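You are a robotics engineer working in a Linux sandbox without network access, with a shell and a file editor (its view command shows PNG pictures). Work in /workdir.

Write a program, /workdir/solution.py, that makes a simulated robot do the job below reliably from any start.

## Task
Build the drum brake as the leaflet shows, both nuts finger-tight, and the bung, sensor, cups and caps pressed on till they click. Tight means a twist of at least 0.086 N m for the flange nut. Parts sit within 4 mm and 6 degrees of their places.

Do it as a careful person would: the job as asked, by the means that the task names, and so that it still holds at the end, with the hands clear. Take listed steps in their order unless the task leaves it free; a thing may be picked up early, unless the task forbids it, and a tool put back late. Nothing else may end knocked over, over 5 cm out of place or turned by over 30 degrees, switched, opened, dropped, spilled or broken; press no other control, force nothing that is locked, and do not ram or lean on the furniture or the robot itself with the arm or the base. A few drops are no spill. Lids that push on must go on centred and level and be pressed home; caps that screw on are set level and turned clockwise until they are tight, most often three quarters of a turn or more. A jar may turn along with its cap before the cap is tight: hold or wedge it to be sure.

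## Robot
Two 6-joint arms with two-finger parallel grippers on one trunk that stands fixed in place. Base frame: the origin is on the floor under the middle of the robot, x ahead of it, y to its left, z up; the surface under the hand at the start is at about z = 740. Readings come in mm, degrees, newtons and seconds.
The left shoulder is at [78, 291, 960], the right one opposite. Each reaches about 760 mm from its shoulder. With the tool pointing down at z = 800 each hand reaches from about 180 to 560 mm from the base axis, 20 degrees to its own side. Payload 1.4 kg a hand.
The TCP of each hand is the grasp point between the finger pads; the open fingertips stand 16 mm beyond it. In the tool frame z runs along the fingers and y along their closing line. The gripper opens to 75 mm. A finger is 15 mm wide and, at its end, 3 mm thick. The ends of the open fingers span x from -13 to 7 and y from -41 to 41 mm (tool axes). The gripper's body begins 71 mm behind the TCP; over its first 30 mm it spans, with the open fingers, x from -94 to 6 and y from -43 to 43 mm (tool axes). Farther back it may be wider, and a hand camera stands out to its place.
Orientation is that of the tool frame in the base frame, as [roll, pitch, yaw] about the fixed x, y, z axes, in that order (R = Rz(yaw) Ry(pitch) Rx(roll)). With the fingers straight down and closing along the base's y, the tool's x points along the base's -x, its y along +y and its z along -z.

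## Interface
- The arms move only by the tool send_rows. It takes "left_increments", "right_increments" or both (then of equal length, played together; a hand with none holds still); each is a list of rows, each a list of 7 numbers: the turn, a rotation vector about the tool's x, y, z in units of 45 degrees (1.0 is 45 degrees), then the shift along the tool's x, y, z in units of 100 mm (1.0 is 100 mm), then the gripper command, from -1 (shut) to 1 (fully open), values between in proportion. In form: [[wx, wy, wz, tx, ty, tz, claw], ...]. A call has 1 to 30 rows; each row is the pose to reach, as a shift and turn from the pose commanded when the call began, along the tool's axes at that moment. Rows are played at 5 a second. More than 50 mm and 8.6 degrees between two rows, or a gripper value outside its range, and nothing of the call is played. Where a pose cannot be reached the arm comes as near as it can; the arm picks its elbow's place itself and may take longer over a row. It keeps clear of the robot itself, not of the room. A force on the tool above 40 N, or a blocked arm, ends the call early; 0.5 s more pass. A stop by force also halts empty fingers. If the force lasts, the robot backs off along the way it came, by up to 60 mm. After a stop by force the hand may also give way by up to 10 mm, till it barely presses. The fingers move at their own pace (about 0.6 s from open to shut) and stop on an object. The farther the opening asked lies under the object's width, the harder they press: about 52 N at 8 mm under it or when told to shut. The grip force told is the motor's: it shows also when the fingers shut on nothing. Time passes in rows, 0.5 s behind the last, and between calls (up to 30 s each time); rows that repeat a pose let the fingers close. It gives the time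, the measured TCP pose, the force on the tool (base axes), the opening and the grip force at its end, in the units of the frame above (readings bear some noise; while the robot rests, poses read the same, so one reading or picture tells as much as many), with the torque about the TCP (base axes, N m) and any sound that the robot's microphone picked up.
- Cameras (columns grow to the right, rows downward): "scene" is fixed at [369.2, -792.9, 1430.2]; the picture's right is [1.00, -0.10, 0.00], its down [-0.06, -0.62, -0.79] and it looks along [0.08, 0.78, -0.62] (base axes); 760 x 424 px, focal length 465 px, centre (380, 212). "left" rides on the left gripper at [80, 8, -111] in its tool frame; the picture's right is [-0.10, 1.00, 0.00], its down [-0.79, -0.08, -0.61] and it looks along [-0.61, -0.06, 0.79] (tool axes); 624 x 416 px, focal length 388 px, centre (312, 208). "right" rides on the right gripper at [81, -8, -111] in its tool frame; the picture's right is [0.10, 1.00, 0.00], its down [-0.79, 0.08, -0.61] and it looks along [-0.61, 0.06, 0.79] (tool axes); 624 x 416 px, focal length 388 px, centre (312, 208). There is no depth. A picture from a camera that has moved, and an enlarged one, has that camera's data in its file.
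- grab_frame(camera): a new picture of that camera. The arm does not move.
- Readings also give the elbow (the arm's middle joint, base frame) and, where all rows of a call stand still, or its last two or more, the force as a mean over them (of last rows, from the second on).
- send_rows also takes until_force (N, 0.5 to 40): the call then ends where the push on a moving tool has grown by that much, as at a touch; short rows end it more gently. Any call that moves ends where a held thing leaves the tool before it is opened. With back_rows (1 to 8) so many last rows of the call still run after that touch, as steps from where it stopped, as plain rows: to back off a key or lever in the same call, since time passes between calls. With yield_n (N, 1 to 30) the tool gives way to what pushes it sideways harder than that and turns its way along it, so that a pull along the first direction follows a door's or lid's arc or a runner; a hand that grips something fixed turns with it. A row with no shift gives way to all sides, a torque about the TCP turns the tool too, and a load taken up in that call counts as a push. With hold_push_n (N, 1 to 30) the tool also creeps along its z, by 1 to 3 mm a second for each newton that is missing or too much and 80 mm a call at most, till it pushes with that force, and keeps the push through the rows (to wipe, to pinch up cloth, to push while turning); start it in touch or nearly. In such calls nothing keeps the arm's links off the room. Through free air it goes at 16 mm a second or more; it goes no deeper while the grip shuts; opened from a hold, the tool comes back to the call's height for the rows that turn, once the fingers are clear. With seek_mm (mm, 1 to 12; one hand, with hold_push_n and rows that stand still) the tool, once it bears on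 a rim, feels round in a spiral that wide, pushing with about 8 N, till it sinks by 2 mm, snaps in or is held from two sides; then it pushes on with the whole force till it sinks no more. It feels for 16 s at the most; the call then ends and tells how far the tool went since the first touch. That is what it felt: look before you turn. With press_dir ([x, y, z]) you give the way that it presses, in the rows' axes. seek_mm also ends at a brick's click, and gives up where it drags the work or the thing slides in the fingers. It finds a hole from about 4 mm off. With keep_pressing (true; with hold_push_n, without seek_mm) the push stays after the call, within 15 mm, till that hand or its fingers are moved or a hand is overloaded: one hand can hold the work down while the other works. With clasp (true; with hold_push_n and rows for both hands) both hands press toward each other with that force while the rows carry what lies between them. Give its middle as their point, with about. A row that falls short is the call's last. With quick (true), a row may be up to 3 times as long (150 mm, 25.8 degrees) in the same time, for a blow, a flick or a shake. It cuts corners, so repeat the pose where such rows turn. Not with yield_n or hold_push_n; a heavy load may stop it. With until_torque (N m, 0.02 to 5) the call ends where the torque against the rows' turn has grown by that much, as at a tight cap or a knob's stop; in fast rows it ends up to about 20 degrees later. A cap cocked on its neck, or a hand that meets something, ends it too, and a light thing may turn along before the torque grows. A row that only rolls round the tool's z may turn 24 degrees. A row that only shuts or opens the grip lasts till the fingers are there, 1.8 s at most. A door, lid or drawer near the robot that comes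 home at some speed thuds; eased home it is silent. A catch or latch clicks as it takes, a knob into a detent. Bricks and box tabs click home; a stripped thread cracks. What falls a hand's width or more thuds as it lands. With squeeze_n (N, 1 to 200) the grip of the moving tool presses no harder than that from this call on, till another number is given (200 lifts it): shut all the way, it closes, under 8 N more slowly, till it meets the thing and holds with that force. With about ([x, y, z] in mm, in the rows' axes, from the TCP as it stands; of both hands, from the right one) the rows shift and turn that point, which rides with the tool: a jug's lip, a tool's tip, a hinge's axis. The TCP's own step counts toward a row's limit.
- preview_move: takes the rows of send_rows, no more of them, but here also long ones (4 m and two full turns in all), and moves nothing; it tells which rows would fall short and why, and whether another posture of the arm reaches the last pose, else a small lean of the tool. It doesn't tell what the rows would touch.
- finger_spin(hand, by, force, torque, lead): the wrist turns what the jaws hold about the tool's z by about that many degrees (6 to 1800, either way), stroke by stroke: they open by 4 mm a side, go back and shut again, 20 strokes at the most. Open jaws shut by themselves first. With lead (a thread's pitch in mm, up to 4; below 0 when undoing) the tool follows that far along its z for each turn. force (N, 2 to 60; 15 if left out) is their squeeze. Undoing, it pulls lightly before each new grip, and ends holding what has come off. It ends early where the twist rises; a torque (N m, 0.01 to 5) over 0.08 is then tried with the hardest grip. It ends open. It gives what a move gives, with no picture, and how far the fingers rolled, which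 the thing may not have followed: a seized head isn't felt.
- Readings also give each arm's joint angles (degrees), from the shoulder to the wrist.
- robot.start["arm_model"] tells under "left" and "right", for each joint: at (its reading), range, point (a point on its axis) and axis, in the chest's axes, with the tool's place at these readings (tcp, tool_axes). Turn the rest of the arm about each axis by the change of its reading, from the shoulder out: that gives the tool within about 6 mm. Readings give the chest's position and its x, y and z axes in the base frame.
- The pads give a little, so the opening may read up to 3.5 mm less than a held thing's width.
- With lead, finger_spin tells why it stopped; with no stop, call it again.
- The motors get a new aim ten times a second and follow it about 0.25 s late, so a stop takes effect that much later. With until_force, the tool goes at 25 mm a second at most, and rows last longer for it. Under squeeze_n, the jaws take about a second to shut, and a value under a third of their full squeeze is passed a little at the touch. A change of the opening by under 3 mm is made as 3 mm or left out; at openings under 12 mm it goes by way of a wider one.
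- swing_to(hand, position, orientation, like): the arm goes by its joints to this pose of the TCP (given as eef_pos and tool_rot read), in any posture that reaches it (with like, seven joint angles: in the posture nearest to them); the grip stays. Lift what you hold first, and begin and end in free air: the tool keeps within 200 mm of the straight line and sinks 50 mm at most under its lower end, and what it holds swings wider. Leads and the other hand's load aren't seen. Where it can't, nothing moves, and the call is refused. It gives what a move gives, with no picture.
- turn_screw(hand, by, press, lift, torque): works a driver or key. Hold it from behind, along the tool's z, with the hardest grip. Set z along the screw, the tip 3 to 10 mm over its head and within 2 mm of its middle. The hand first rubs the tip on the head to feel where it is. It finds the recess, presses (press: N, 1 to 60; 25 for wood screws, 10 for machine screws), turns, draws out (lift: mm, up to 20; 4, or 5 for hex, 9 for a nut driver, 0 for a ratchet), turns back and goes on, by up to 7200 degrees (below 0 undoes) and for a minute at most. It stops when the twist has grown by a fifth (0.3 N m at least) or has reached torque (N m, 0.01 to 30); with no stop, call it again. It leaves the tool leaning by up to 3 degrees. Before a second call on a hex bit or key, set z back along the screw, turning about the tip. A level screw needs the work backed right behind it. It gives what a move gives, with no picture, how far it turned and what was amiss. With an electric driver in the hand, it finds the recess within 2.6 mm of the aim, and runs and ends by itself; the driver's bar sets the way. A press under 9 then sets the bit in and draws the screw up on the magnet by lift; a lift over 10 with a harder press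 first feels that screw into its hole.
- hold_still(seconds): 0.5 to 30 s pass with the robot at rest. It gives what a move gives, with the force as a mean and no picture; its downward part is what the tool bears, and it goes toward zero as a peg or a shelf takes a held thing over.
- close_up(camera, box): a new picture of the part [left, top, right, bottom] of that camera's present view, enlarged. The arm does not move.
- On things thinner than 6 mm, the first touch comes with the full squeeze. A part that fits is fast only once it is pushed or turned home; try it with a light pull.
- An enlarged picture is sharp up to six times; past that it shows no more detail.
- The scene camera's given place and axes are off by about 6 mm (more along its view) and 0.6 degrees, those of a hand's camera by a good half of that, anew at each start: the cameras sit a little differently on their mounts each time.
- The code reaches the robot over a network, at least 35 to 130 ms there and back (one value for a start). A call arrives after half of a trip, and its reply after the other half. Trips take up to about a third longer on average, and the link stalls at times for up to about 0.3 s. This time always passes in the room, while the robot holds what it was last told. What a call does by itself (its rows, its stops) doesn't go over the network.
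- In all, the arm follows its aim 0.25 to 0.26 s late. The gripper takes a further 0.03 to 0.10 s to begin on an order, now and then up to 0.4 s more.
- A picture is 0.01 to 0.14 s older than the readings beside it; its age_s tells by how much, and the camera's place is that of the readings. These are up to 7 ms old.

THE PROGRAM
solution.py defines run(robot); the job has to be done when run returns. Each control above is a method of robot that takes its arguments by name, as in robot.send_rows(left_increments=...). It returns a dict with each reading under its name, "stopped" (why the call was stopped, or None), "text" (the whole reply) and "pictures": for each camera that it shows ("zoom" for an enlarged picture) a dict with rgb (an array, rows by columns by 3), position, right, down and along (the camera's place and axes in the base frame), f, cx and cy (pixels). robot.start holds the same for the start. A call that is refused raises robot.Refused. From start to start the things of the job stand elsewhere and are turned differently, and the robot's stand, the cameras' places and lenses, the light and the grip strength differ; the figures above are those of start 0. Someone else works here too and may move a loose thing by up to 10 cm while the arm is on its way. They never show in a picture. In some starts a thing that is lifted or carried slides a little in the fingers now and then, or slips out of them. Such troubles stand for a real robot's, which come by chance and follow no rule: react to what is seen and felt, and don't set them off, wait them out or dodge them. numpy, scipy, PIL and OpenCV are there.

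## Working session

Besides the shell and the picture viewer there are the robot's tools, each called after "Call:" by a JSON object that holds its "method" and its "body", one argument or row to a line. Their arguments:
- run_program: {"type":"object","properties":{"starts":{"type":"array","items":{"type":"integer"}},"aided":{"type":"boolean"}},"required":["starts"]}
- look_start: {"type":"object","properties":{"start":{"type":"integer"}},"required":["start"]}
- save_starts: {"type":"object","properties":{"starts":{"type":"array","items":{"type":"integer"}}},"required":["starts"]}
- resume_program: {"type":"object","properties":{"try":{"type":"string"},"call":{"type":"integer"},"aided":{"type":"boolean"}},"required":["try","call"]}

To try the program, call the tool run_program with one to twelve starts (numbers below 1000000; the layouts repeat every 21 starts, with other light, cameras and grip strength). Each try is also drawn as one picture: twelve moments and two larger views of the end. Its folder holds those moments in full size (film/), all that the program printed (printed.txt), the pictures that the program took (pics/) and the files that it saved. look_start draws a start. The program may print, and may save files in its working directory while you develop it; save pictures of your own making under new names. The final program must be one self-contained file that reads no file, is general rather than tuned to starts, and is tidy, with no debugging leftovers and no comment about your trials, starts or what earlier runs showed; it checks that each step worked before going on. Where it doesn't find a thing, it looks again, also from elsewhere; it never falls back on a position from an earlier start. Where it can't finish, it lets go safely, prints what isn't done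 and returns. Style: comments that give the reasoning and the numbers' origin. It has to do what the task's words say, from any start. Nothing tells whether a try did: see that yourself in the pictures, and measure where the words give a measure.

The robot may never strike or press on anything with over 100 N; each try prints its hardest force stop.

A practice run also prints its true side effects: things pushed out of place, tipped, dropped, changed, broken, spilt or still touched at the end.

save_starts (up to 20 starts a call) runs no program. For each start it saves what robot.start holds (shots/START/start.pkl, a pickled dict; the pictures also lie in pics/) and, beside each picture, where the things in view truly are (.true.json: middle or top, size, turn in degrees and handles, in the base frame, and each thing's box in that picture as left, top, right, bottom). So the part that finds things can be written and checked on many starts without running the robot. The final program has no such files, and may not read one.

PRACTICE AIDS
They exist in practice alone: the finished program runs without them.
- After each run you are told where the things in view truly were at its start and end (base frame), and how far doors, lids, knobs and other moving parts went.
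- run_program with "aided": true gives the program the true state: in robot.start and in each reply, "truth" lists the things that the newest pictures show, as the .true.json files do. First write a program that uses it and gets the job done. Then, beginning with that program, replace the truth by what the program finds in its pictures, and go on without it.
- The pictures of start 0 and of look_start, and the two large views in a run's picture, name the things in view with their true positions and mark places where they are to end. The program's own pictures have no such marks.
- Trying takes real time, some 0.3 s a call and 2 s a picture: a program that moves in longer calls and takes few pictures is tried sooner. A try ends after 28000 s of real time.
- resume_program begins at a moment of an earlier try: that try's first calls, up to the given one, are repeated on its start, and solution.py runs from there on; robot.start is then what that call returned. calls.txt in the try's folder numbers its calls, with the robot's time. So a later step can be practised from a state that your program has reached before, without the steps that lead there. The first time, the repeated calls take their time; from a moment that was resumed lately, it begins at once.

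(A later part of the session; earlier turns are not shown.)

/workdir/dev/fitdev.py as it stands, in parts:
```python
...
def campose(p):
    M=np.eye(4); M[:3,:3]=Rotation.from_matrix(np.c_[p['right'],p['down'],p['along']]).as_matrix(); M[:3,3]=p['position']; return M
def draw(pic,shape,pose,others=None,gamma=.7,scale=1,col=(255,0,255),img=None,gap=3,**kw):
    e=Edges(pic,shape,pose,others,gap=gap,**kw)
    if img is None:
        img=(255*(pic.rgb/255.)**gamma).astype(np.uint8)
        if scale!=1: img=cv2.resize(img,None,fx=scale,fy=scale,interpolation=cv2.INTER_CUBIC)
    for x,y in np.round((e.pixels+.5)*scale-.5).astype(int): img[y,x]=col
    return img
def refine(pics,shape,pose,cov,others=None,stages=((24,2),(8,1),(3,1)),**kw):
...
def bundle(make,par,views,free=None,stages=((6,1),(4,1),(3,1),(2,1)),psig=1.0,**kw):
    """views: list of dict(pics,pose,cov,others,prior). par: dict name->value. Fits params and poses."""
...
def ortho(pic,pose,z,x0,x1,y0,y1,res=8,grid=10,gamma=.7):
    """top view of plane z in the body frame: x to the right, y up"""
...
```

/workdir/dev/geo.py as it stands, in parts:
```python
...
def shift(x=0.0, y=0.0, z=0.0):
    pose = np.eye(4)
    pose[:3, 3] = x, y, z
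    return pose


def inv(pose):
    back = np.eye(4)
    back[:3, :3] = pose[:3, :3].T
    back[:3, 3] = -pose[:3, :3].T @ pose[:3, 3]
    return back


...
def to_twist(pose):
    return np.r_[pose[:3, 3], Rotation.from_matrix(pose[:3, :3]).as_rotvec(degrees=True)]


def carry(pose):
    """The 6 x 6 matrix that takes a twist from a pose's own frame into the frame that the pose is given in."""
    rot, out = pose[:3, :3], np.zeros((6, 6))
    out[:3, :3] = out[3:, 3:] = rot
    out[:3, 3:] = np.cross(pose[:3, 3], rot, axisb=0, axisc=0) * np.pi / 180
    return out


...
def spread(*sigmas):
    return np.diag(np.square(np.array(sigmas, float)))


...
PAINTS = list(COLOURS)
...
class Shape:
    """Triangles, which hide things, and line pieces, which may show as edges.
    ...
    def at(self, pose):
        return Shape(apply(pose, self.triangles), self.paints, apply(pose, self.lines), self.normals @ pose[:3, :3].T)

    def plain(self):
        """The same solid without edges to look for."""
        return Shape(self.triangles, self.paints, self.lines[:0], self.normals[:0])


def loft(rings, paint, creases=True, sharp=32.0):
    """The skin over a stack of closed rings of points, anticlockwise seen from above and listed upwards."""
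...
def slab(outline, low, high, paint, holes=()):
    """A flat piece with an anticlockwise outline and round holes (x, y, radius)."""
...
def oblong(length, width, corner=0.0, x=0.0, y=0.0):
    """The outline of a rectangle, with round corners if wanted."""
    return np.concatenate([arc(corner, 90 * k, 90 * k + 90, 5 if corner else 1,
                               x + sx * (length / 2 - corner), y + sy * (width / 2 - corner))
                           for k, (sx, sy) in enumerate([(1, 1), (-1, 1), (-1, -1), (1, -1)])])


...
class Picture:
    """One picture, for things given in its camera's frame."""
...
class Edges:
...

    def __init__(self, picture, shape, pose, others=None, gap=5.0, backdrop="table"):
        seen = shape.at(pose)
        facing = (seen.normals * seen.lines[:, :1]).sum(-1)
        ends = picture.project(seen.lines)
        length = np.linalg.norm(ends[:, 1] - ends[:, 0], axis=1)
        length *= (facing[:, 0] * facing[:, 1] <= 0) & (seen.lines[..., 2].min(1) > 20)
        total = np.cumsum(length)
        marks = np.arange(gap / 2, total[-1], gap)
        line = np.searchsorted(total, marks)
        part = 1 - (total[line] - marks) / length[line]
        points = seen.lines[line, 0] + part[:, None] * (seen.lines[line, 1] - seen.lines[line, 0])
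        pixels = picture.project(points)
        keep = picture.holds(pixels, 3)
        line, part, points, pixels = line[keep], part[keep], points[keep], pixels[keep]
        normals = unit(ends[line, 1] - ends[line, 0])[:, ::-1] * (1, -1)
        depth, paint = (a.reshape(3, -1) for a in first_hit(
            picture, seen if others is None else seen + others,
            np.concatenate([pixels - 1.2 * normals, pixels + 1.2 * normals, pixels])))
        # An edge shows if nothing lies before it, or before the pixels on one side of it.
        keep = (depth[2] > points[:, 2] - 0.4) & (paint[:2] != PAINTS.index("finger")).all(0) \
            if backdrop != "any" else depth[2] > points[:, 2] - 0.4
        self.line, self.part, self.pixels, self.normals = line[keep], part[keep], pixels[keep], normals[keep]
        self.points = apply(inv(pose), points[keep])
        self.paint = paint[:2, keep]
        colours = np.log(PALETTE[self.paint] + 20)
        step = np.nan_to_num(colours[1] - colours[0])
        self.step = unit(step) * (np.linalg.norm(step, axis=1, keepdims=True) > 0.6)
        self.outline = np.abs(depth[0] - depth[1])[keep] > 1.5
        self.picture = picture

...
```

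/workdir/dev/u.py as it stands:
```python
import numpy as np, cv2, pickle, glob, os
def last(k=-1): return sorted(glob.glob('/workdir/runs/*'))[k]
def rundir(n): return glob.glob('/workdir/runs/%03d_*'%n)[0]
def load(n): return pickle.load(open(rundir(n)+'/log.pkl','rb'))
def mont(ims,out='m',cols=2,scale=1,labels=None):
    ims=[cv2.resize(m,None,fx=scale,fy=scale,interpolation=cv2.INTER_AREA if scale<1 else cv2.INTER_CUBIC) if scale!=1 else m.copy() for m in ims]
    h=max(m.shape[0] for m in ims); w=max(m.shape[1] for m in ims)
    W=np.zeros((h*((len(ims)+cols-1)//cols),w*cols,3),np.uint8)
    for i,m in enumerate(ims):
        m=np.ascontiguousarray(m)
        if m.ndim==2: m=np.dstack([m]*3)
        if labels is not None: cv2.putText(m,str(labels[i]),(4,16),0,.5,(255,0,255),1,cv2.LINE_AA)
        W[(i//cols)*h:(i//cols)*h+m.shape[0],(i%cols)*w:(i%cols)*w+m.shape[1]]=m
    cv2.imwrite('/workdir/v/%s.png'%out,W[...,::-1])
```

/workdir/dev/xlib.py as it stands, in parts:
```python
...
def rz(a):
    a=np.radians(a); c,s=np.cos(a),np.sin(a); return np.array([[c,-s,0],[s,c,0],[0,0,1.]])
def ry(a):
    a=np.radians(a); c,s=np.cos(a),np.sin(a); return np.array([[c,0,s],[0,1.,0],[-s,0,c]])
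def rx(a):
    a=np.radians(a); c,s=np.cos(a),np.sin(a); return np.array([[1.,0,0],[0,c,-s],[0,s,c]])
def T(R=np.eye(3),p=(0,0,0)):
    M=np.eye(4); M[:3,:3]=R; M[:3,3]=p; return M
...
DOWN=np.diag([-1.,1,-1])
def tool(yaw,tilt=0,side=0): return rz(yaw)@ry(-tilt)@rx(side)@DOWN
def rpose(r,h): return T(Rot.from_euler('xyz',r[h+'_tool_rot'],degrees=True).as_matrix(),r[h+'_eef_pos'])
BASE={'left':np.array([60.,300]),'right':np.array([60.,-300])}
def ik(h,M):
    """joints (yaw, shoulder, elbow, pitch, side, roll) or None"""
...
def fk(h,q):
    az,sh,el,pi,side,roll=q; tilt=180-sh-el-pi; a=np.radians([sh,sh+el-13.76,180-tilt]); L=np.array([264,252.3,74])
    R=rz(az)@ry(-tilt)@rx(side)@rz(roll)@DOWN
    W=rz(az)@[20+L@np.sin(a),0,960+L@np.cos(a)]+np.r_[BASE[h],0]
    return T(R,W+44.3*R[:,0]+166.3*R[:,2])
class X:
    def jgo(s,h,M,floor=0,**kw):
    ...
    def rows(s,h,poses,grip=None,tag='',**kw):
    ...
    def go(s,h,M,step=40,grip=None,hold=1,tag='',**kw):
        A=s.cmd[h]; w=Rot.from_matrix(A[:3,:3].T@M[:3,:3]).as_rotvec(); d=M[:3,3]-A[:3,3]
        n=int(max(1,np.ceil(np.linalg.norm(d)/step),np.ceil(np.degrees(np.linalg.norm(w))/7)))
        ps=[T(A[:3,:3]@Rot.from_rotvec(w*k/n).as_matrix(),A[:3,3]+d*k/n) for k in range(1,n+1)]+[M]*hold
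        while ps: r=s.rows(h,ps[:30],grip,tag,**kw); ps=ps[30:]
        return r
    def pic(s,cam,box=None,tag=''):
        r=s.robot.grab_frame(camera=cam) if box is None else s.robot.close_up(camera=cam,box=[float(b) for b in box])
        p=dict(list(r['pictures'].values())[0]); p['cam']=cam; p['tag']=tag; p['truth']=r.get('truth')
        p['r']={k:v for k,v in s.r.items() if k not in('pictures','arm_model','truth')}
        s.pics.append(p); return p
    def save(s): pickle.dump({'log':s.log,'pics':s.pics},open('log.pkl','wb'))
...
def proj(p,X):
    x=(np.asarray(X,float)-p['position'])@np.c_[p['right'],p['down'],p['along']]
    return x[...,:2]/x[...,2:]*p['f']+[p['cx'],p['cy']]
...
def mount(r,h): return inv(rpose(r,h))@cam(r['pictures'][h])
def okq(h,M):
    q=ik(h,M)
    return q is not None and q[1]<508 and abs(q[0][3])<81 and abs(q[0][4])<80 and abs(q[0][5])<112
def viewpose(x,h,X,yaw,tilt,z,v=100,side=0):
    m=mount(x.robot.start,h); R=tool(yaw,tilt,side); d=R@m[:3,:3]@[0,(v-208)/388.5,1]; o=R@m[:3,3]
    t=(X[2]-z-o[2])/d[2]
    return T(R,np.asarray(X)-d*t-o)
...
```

View /workdir/v/a.png

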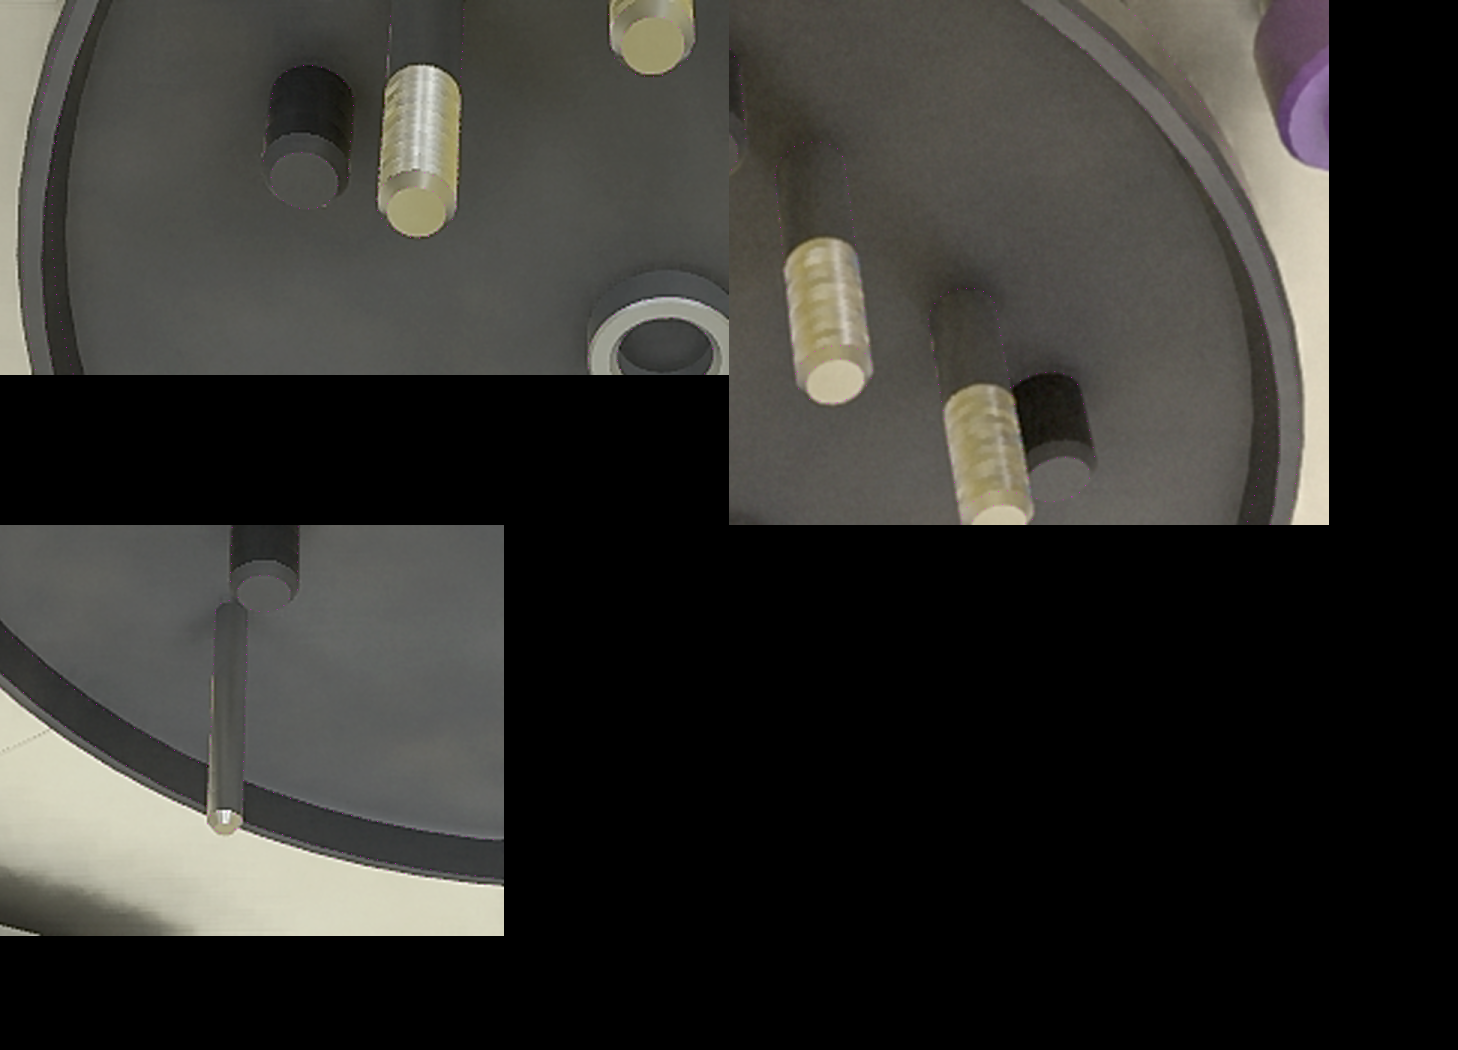

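```bash
cd /workdir/dev
cat > e3.py <<'E'
def run(robot):
    x=X(robot)
    try:
        x.jgo('right',T(tool(0),(330,-330,950)))
        x.jgo('left',T(tool(0),(330,330,900)))
        for h in('left','right'):
            for g in (1,.3,-.4,-1):
                x.rows(h,[x.cmd[h]]*4,grip=g); x.pic(h,tag='fing'); x.pic(h,[190,100,450,273],tag='fingz')
            x.rows(h,[x.cmd[h]]*2,grip=1)
        # the left gripper seen by the right camera
        x.jgo('right',T(tool(90,0,0)@ry(25),(360,-60,960)))
        for yaw in(0,-60,60):
            x.jgo('left',T(tool(yaw),(350,110,900))); x.pic('right',tag='side'); x.pic('scene',tag='sides')
        x.jgo('left',T(tool(0),(330,330,950)))
        rng=np.random.default_rng(0)
        c=np.array([590,25,775.])
        for h in('right','left'):
            az=np.degrees(np.arctan2(c[1]-BASE[h][1],c[0]-60)); n=0
            while n<14:
                R=rz(az)@ry(-rng.uniform(-5,35))@rx(rng.uniform(-20,20))@rz(rng.uniform(-100,100))@DOWN
                m=mount(x.robot.start,h); d=R@m[:3,:3]@[0,(rng.uniform(90,200)-208)/388.5,1]; o=R@m[:3,3]; z=rng.uniform(880,960)
                t=(c[2]-z-o[2])/d[2]; M=T(R,c-d*t-o)
                if not okq(h,M) or M[0,3]>600 or M[0,3]<330 or abs(M[1,3])>170 or t>420: continue
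                n+=1; x.jgo(h,M); x.pic(h,tag='rand')
            M=viewpose(x,h,c,az,18,870,170); x.jgo(h,M); x.pic(h,tag='step')
            if h=='left':
                for ax in range(3):
                    for d in [3,3,-3,-3,-3,-3,3,3]:
                        M=M.copy(); M[ax,3]+=d; x.go(h,M,hold=0); x.pic(h,tag='step')
            for amp,mode in [(0,0),(3,0),(3,1),(3,2)]:
                for k in range(6):
                    A=M.copy(); A[:3,3]+=rng.normal(0,8,3); x.go(h,A,hold=0,tag='away')
                    q=ik(h,M)[0]
                    if amp==0: ps=[M]
                    elif mode==0: ps=[fk(h,q+a*np.array([.5,.5,-1,1,1.2,1.5])) for a in(1,-.8,.6,-.45,.3,-.2,.1,0)]
                    elif mode==1: ps=[fk(h,q+a*np.array([.5,.5,-1,1,1.2,1.5])) for a in(1,1,-.7,-.7,.45,.45,-.25,-.25,0)]
                    else: ps=[fk(h,q+a*np.array([.5,.5,-1,1,1.2,1.5])) for a in(2,-1.7,1.4,-1.2,1,-.8,.6,-.5,.4,-.3,.2,0)]
                    x.rows(h,ps,tag='dither%d%d'%(amp,mode))
            x.jgo(h,T(tool(0),(330,330*(1 if h=='left' else -1),950)))
    finally: x.save()
E
cat xlib.py e3.py > ../solution.py
```

```text
(no output)
```

Call:
{"method": "run_program", "body": {
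  "starts": [4]
}}

```text
start 4: the program crashed; ended at 129 s after 107 calls; force stops 0; side effects: none; picture: runs/007_start4/film.png
truly, at the start (base frame, mm): wheel cylinder middle [387.0, 199.0, 757.0], turned -107.0 degrees; anchor block middle [419.0, 331.0, 749.0], turned -88.0 degrees; anchor cover plate middle [515.0, 376.0, 754.0], turned -62.0 degrees; leading brake shoe middle [628.0, 167.0, 756.0], turned -114.0 degrees; green hold-down spring middle [491.0, -264.0, 747.0], turned -97.0 degrees; trailing brake shoe middle [593.0, -117.0, 756.0], turned -76.0 degrees; green hold-down spring middle [391.0, -294.0, 747.0], turned -107.0 degrees; handbrake lever middle [645.0, 448.0, 760.0], turned 28.0 degrees; adjuster pawl middle [615.0, 433.0, 760.0], turned 28.0 degrees; adjuster strut middle [560.0, 401.0, 757.0], turned -62.0 degrees; red return spring middle [602.0, -263.0, 746.0], turned -92.0 degrees; blue return spring middle [662.0, -248.0, 746.0], turned -117.0 degrees; spring cup middle [562.0, -314.0, 744.0], turned -80.0 degrees; teal pivot cap middle [428.0, -132.0, 745.0], turned -96.0 degrees; flange nut middle [396.0, 39.0, 746.0], turned -98.0 degrees; spring cup middle [428.0, -201.0, 744.0], turned -82.0 degrees
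truly, at the end (base frame, mm): wheel cylinder middle [387.0, 199.0, 757.0], turned -107.0 degrees; anchor block middle [419.0, 331.0, 749.0], turned -88.0 degrees; anchor cover plate middle [515.0, 376.0, 754.0], turned -62.0 degrees; leading brake shoe middle [628.0, 167.0, 756.0], turned -114.0 degrees; green hold-down spring middle [491.0, -264.0, 747.0], turned -97.0 degrees; trailing brake shoe middle [593.0, -117.0, 756.0], turned -76.0 degrees; green hold-down spring middle [391.0, -294.0, 747.0], turned -107.0 degrees; handbrake lever middle [645.0, 448.0, 760.0], turned 28.0 degrees; adjuster pawl middle [615.0, 433.0, 760.0], turned 28.0 degrees; adjuster strut middle [560.0, 401.0, 757.0], turned -62.0 degrees; red return spring middle [602.0, -263.0, 746.0], turned -92.0 degrees; blue return spring middle [662.0, -248.0, 746.0], turned -117.0 degrees; spring cup middle [562.0, -314.0, 744.0], turned -80.0 degrees; teal pivot cap middle [428.0, -132.0, 745.0], turned -96.0 degrees; flange nut middle [396.0, 39.0, 746.0], turned -98.0 degrees; spring cup middle [428.0, -201.0, 744.0], turned -82.0 degrees
['right hand out of reach, approached as far as the arm can: row 7 (row 7: joint 4 at its end (1 is at the shoulder); short by 26.0 mm and 8.0 degrees)']
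Traceback (most recent call last):
  File "solution.py", line 134, in run
    x.rows(h,ps,tag='dither%d%d'%(amp,mode))
    ~~~~~~^^^^^^^^^^^^^^^^^^^^^^^^^^^^^^^^^^
  File "solution.py", line 60, in rows
    r=s.robot.send_rows(**{h+'_increments':[[float(v) for v in o] for o in out]},**kw)
Refused: row 2 steps farther than a row can; nothing moved
```

```bash
cd /workdir/dev; python3 -c "
from u import *; from xlib import *
np.set_printoptions(suppress=True,precision=1,linewidth=200)
d=load(7); P=d['pics']
print([(i,p['tag']) for i,p in enumerate(P)][:24], len(P))
ii=[0,2,6,1,5,7,16,18,20]
mont([(255*(P[i]['rgb']/255.)**.6).astype(np.uint8) for i in ii],'a',labels=ii,cols=3,scale=.85)
import collections
E=collections.defaultdict(list)
for r in d['log']:
  if r['tag'].startswith('dither'):
    h='left' if r['cmd']['left'][0,3]>400 else 'right'
    E[h,r['tag']].append(np.r_[rpose(r,h)[:3,3]-r['cmd'][h][:3,3],ik(h,rpose(r,h))[0]-ik(h,r['cmd'][h])[0]])
np.set_printoptions(precision=2)
for k,v in E.items(): print(k,np.mean(v,0),np.std(v,0))
"
```

```text
[(0, 'fing'), (1, 'fingz'), (2, 'fing'), (3, 'fingz'), (4, 'fing'), (5, 'fingz'), (6, 'fing'), (7, 'fingz'), (8, 'fing'), (9, 'fingz'), (10, 'fing'), (11, 'fingz'), (12, 'fing'), (13, 'fingz'), (14, 'fing'), (15, 'fingz'), (16, 'side'), (17, 'sides'), (18, 'side'), (19, 'sides'), (20, 'side'), (21, 'sides'), (22, 'rand'), (23, 'rand')] 37
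('right', 'dither00') [-1.6  -1.75 -2.42  0.02 -0.44  1.33 -0.61 -0.27  0.05] [0.75 0.64 1.83 0.05 0.37 0.44 0.43 0.16 0.31]
('right', 'dither30') [-1.08 -1.05 -1.37  0.01 -0.31  0.88 -0.4  -0.05  0.37] [0.58 0.41 0.89 0.03 0.1  0.33 0.21 0.05 0.05]
('right', 'dither31') [-0.81 -1.05 -1.25 -0.02 -0.25  0.73 -0.33 -0.04  0.3 ] [0.4  0.6  1.   0.06 0.16 0.25 0.16 0.13 0.08]
```

View /workdir/v/a.png

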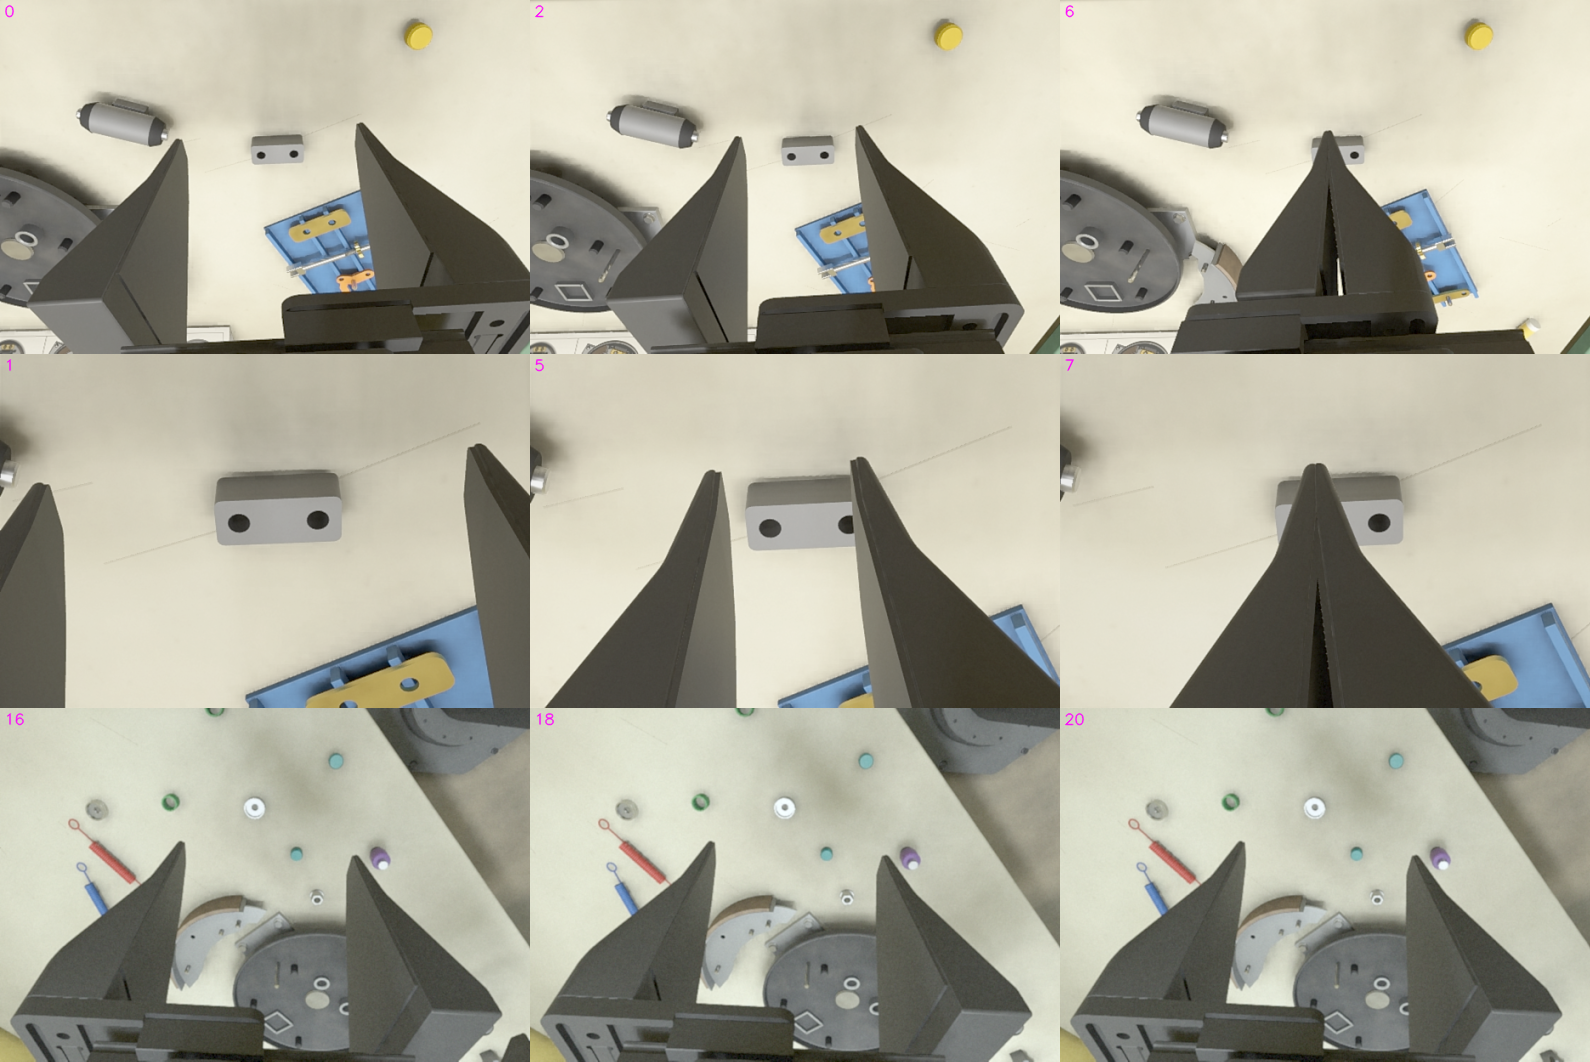

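```bash
cd /workdir/dev; cat > e4.py <<'E'
def run(robot):
    x=X(robot)
    try:
        sp=robot.start['pictures']['scene']
        for yaw in(-11,79):
            x.jgo('right',T(tool(yaw),(320,-350,930)))
            for dz,hh in((60,110),(5,36)):
                c=proj(sp,[320,-350,930+dz]); c[1]=max(c[1],hh); x.pic('scene',[c[0]-hh*1.79,c[1]-hh,c[0]+hh*1.79,c[1]+hh],tag='side')
        x.jgo('right',T(tool(0),(330,-330,950)))
        rng=np.random.default_rng(1)
        c=np.array([530,45,775.])
        for h in('left','right'):
            az=np.degrees(np.arctan2(c[1]-BASE[h][1],c[0]-60)); n=0
            while n<14:
                R=rz(az)@ry(-rng.uniform(-5,35))@rx(rng.uniform(-20,20))@rz(rng.uniform(-100,100))@DOWN
                m=mount(x.robot.start,h); d=R@m[:3,:3]@[0,(rng.uniform(90,200)-208)/388.5,1]; o=R@m[:3,3]; z=rng.uniform(880,960)
                t=(c[2]-z-o[2])/d[2]; M=T(R,c-d*t-o)
                if not okq(h,M) or M[0,3]>560 or M[0,3]<330 or abs(M[1,3])>170 or t>420: continue
                n+=1; x.jgo(h,M); x.pic(h,tag='rand')
            M=viewpose(x,h,c,az,10,870,150); x.jgo(h,M); x.pic(h,tag='step')
            if h=='left':
                for ax in range(3):
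                    for d in [3,3,-3,-3,-3,-3,3,3]:
                        M=M.copy(); M[ax,3]+=d; x.go(h,M,hold=0); x.pic(h,tag='step')
            x.jgo(h,T(tool(0),(330,330*(1 if h=='left' else -1),950)))
    finally: x.save()
E
cat xlib.py e4.py > ../solution.py
```

```text
(no output)
```

Call:
{"method": "run_program", "body": {
  "starts": [2]
}}

```text
start 2: the program crashed; ended at 102 s after 114 calls; force stops 0; side effects: none; picture: runs/008_start2/film.png
truly, at the start (base frame, mm): wheel cylinder middle [340.0, 223.0, 757.0], turned -111.0 degrees; anchor block middle [413.0, 352.0, 749.0], turned -61.0 degrees; anchor cover plate middle [565.0, 380.0, 754.0], turned -71.0 degrees; leading brake shoe middle [534.0, 201.0, 756.0], turned -110.0 degrees; green hold-down spring middle [429.0, -129.0, 747.0], turned -71.0 degrees; trailing brake shoe middle [553.0, -117.0, 756.0], turned -119.0 degrees; green hold-down spring middle [391.0, -278.0, 747.0], turned -100.0 degrees; handbrake lever middle [705.0, 429.0, 760.0], turned 19.0 degrees; adjuster pawl middle [673.0, 420.0, 760.0], turned 19.0 degrees; adjuster strut middle [614.0, 397.0, 757.0], turned -71.0 degrees; red return spring middle [650.0, -323.0, 746.0], turned -62.0 degrees; blue return spring middle [567.0, -264.0, 746.0], turned -83.0 degrees; spring cup middle [418.0, -215.0, 744.0], turned -88.0 degrees; teal pivot cap middle [364.0, -69.0, 745.0], turned -99.0 degrees; flange nut middle [316.0, 4.0, 746.0], turned -82.0 degrees; spring cup middle [464.0, -324.0, 744.0], turned -59.0 degrees
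truly, at the end (base frame, mm): wheel cylinder middle [340.0, 223.0, 757.0], turned -111.0 degrees; anchor block middle [413.0, 352.0, 749.0], turned -61.0 degrees; anchor cover plate middle [565.0, 380.0, 754.0], turned -71.0 degrees; leading brake shoe middle [534.0, 201.0, 756.0], turned -110.0 degrees; green hold-down spring middle [429.0, -129.0, 747.0], turned -71.0 degrees; trailing brake shoe middle [553.0, -117.0, 756.0], turned -119.0 degrees; green hold-down spring middle [391.0, -278.0, 747.0], turned -100.0 degrees; handbrake lever middle [705.0, 429.0, 760.0], turned 19.0 degrees; adjuster strut middle [614.0, 397.0, 757.0], turned -71.0 degrees; red return spring middle [650.0, -323.0, 746.0], turned -62.0 degrees; blue return spring middle [567.0, -264.0, 746.0], turned -83.0 degrees; spring cup middle [418.0, -215.0, 744.0], turned -88.0 degrees; teal pivot cap middle [364.0, -69.0, 745.0], turned -99.0 degrees; flange nut middle [316.0, 4.0, 746.0], turned -82.0 degrees; spring cup middle [464.0, -324.0, 744.0], turned -59.0 degrees; teal pivot cap middle [371.0, -134.0, 745.0], turned -101.0 degrees
Traceback (most recent call last):
  File "solution.py", line 116, in run
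    M=viewpose(x,h,c,az,10,870,150); x.jgo(h,M); x.pic(h,tag='step')
                                     ~~~~~^^^^^
  File "solution.py", line 37, in jgo
    A=s.cmd[h]; qa=ik(h,A)[0]; qb=ik(h,M)[0]
                                  ~~~~~~~^^^
TypeError: 'NoneType' object is not subscriptable
```

```bash
cd /workdir/dev; python3 -c "
from fitdev import *; from xlib import rpose
P=u.load(8)['pics']; ims=[]
for i,(pl,b) in enumerate([(0,(-110,110,-190,30,3.2,20)),(0,(-40,25,-40,25,10.5,5)),(1,(-110,110,-190,30,3.2,20)),(1,(-55,55,-40,25,6.4,5))]):
    p=P[i]; pose=inv(campose(p))@rpose(p['r'],'right')
    A=np.eye(4); A[:3,:3]=np.c_[[1,0,0],[0,0,1],[0,-1,0]] if pl==0 else np.c_[[0,1,0],[0,0,1],[1,0,0]]
    ims.append(ortho(Picture(p),pose@A,-38 if pl==0 else 0,*b,gamma=.5))
u.mont(ims,'a')
"
```

```text
(no output)
```

View /workdir/v/a.png

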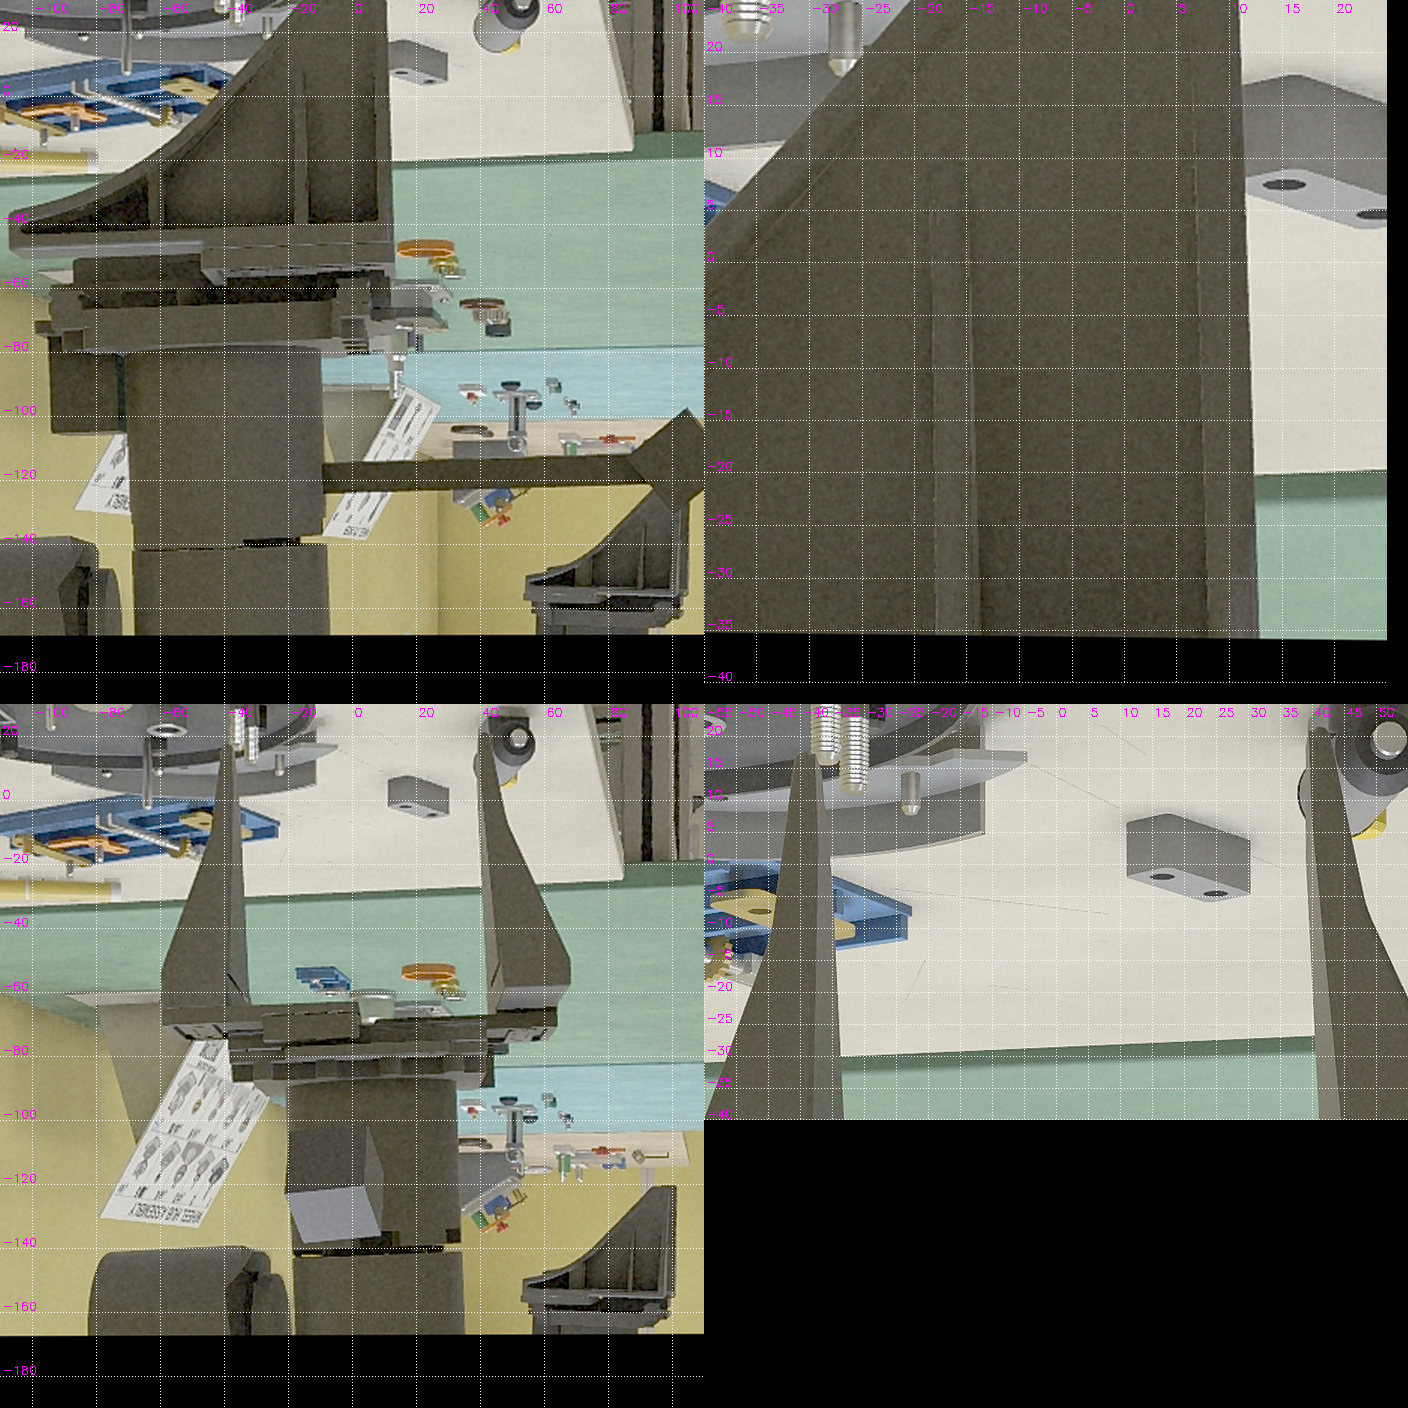

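```bash
cd /workdir/dev; python3 -c "
from fitdev import *; from xlib import rpose
P=u.load(8)['pics']; ims=[]
for i,(pl,b) in enumerate([(0,(-110,110,-150,30,3.4,20)),(0,(-35,20,-25,25,12,5))]):
    p=P[i]; pose=inv(campose(p))@rpose(p['r'],'right')
    A=np.eye(4); A[:3,:3]=np.c_[[1,0,0],[0,0,1],[0,-1,0]]
    ims.append(ortho(Picture(p),pose@A,40,*b,gamma=.5))
u.mont(ims,'a')
"
```

```text
(no output)
```

View /workdir/v/a.png

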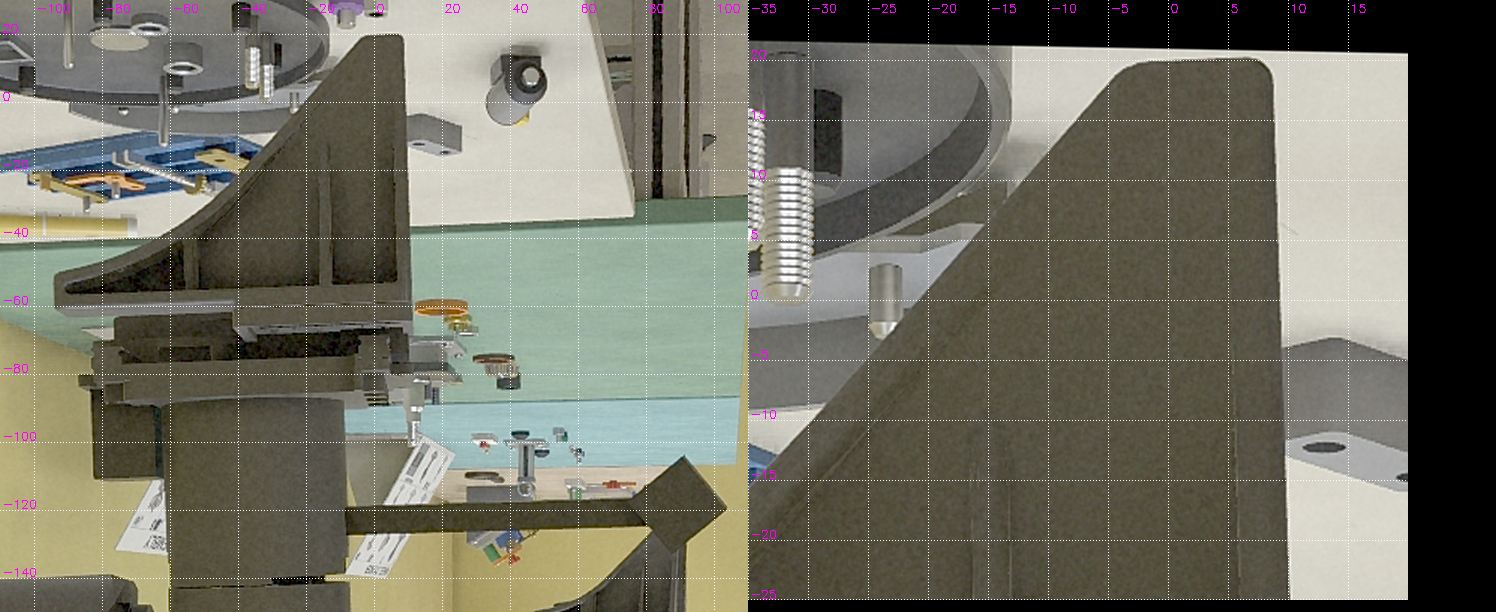

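```bash
cd /workdir/dev; python3 - <<'E'
s=open('geo.py').read()
s=s.replace('''        # An edge shows if nothing lies before it, or before the pixels on one side of it.
        keep = (depth[2] > points[:, 2] - 0.4) & (paint[:2] != PAINTS.index("finger")).all(0) \\
            if backdrop != "any" else depth[2] > points[:, 2] - 0.4
''','''        keep = depth[2] > points[:, 2] - 0.4
        if shape.paints[0] != PAINTS.index("finger"):
            keep &= (paint[:2] != PAINTS.index("finger")).all(0)
''').replace(', backdrop="table"','')
open('geo.py','w').write(s)
E
cat > f1.py <<'E'
from fitdev import *; from xlib import rpose
import pickle
def finger(p):
    rows=[(-68,-94,p['xf'],p['t4'],p['g']),(p['z4'],p['x4'],p['xf'],p['t4'],p['g']),(-40,p['x3'],p['xf'],p['t4']+(p['t2']-p['t4'])*(-40-p['z4'])/(p['z2']-p['z4']),p['g3']),(p['z2'],p['x2'],p['xf'],p['t2'],p['g2']),(14.5,p['x1'],p['xf'],p['t1'],p['g1']),(16,p['x1']+2.5,p['xf']-1,p['t1']-.5,p['g1'])]
    return loft([[(xf,g,z),(xf,t,z),(x,t,z),(x,g,z)] for z,x,xf,t,g in rows],'finger',creases=np.array([0,0,0,0,0,1],bool),sharp=120)
def mirror(s):
    m=np.array([1,-1,1.]); return Shape((s.triangles*m)[:,::-1],s.paints,s.lines*m,s.normals*m)
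def hand(p,w):
    f=finger(p).at(shift(y=w/2+p['w0'])); return f+mirror(f)+slab(oblong(102,130,0,-43),-90,-59,'finger').plain()
par=dict(xf=6.7,t4=24,g=0,z4=-55,x4=-92,x3=-62,g3=0,z2=-9,x2=-29,t2=7.5,g2=0,x1=-7,t1=3.1,g1=0,w0=0)
if __name__=='__main__':
    views=[]
    for s in range(20):
        d=pickle.load(open(f'../shots/{s}/start.pkl','rb'))
        for h in('left','right'):
            p=d['pictures'][h]; pic=Picture(p); pr=inv(campose(p))@rpose(d,h); c=carry(inv(pr))@spread(3,3,3,.35,.35,.35)@carry(inv(pr)).T
            pose,q,H=refine([pic],hand(par,74.9),pr,c,stages=((40,3),(16,2),(6,1),(3,1)))
            views.append(dict(pics=[pic],pose=pose,prior=pr,cov=c))
    par=bundle(lambda p:hand(p,74.9),par,views,[k for k in par if k not in('g1','xf','w0')],stages=((6,1),(4,1),(3,1),(3,1),(2,1)),psig=1.5,gap=4)
    D=np.array([to_twist(v['prior']@inv(v['pose'])) for v in views]); print(D[0::2].mean(0),D[1::2].mean(0),D.std(0))
    pickle.dump(par,open('/tmp/fpar.pkl','wb'))
    P=u.load(7)['pics']; ims=[]
    for h,i0 in(('left',0),('right',8)):
        for k in range(4):
            p=P[i0+2*k]; pr=inv(campose(p))@rpose(p['r'],h); c=carry(inv(pr))@spread(3,3,3,.35,.35,.35)@carry(inv(pr)).T; w=p['r'][h+'_width']
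            pics=[Picture(p),Picture(P[i0+2*k+1])]
            pose,q,H=refine(pics[:1],hand(par,w),pr,c,stages=((40,3),(16,2),(6,1),(3,1)))
            print(h,w,q,to_twist(inv(pr)@pose))
            if h=='left' and k in(0,2): ims+=[draw(pc,hand(par,w),pose,gap=3) for pc in pics]
    u.mont(ims,'a')
E
python3 f1.py
```

```text
t4=22.80(0.13) g=0.05(0.49) z4=-49.11(0.15) x4=-92.00(1.50) x3=-59.46(1.02) g3=3.90(0.24) z2=-10.89(0.29) x2=-28.67(0.61) t2=6.83(0.12) g2=0.67(0.14) x1=-7.11(0.23) t1=2.25(0.13)
q [0.81 0.8  0.81 0.82 0.8  0.77 0.75 0.71 0.81 0.82 0.79 0.81 0.78 0.77 0.82 0.81 0.81 0.79 0.77 0.78 0.67 0.63 0.82 0.79 0.81 0.81 0.81 0.81 0.76 0.78 0.79 0.81 0.82 0.78 0.77 0.83 0.67 0.7  0.8
 0.74]
[ 0.06 -0.42  2.69  0.05 -0.09 -0.09] [-0.45 -1.43  1.01  0.04  0.1   0.15] [2.15 2.33 3.79 0.19 0.19 0.22]
left 75.1 0.8224440738939138 [ 3.6   2.57 -3.56  0.14 -0.01 -0.14]
left 48.9 0.7795929669625419 [ 4.1   2.94 -4.17  0.2  -0.05 -0.01]
left 23.0 0.7587019607535122 [ 4.85  2.96 -5.41  0.29 -0.02  0.11]
left 0.0 0.6859061546249783 [ 3.36  2.88 -5.14  0.26 -0.29 -0.11]
right 75.1 0.7808178662403502 [-1.61  2.13 -2.25  0.08 -0.29 -0.19]
right 48.9 0.8105465225710157 [-1.15  1.9  -3.11 -0.01 -0.35 -0.43]
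right 23.0 0.7919578334361693 [-0.05  1.77 -4.71 -0.   -0.31 -0.38]
right 0.0 0.6928044576953799 [-0.6   1.81 -6.06  0.16 -0.56  0.07]
```

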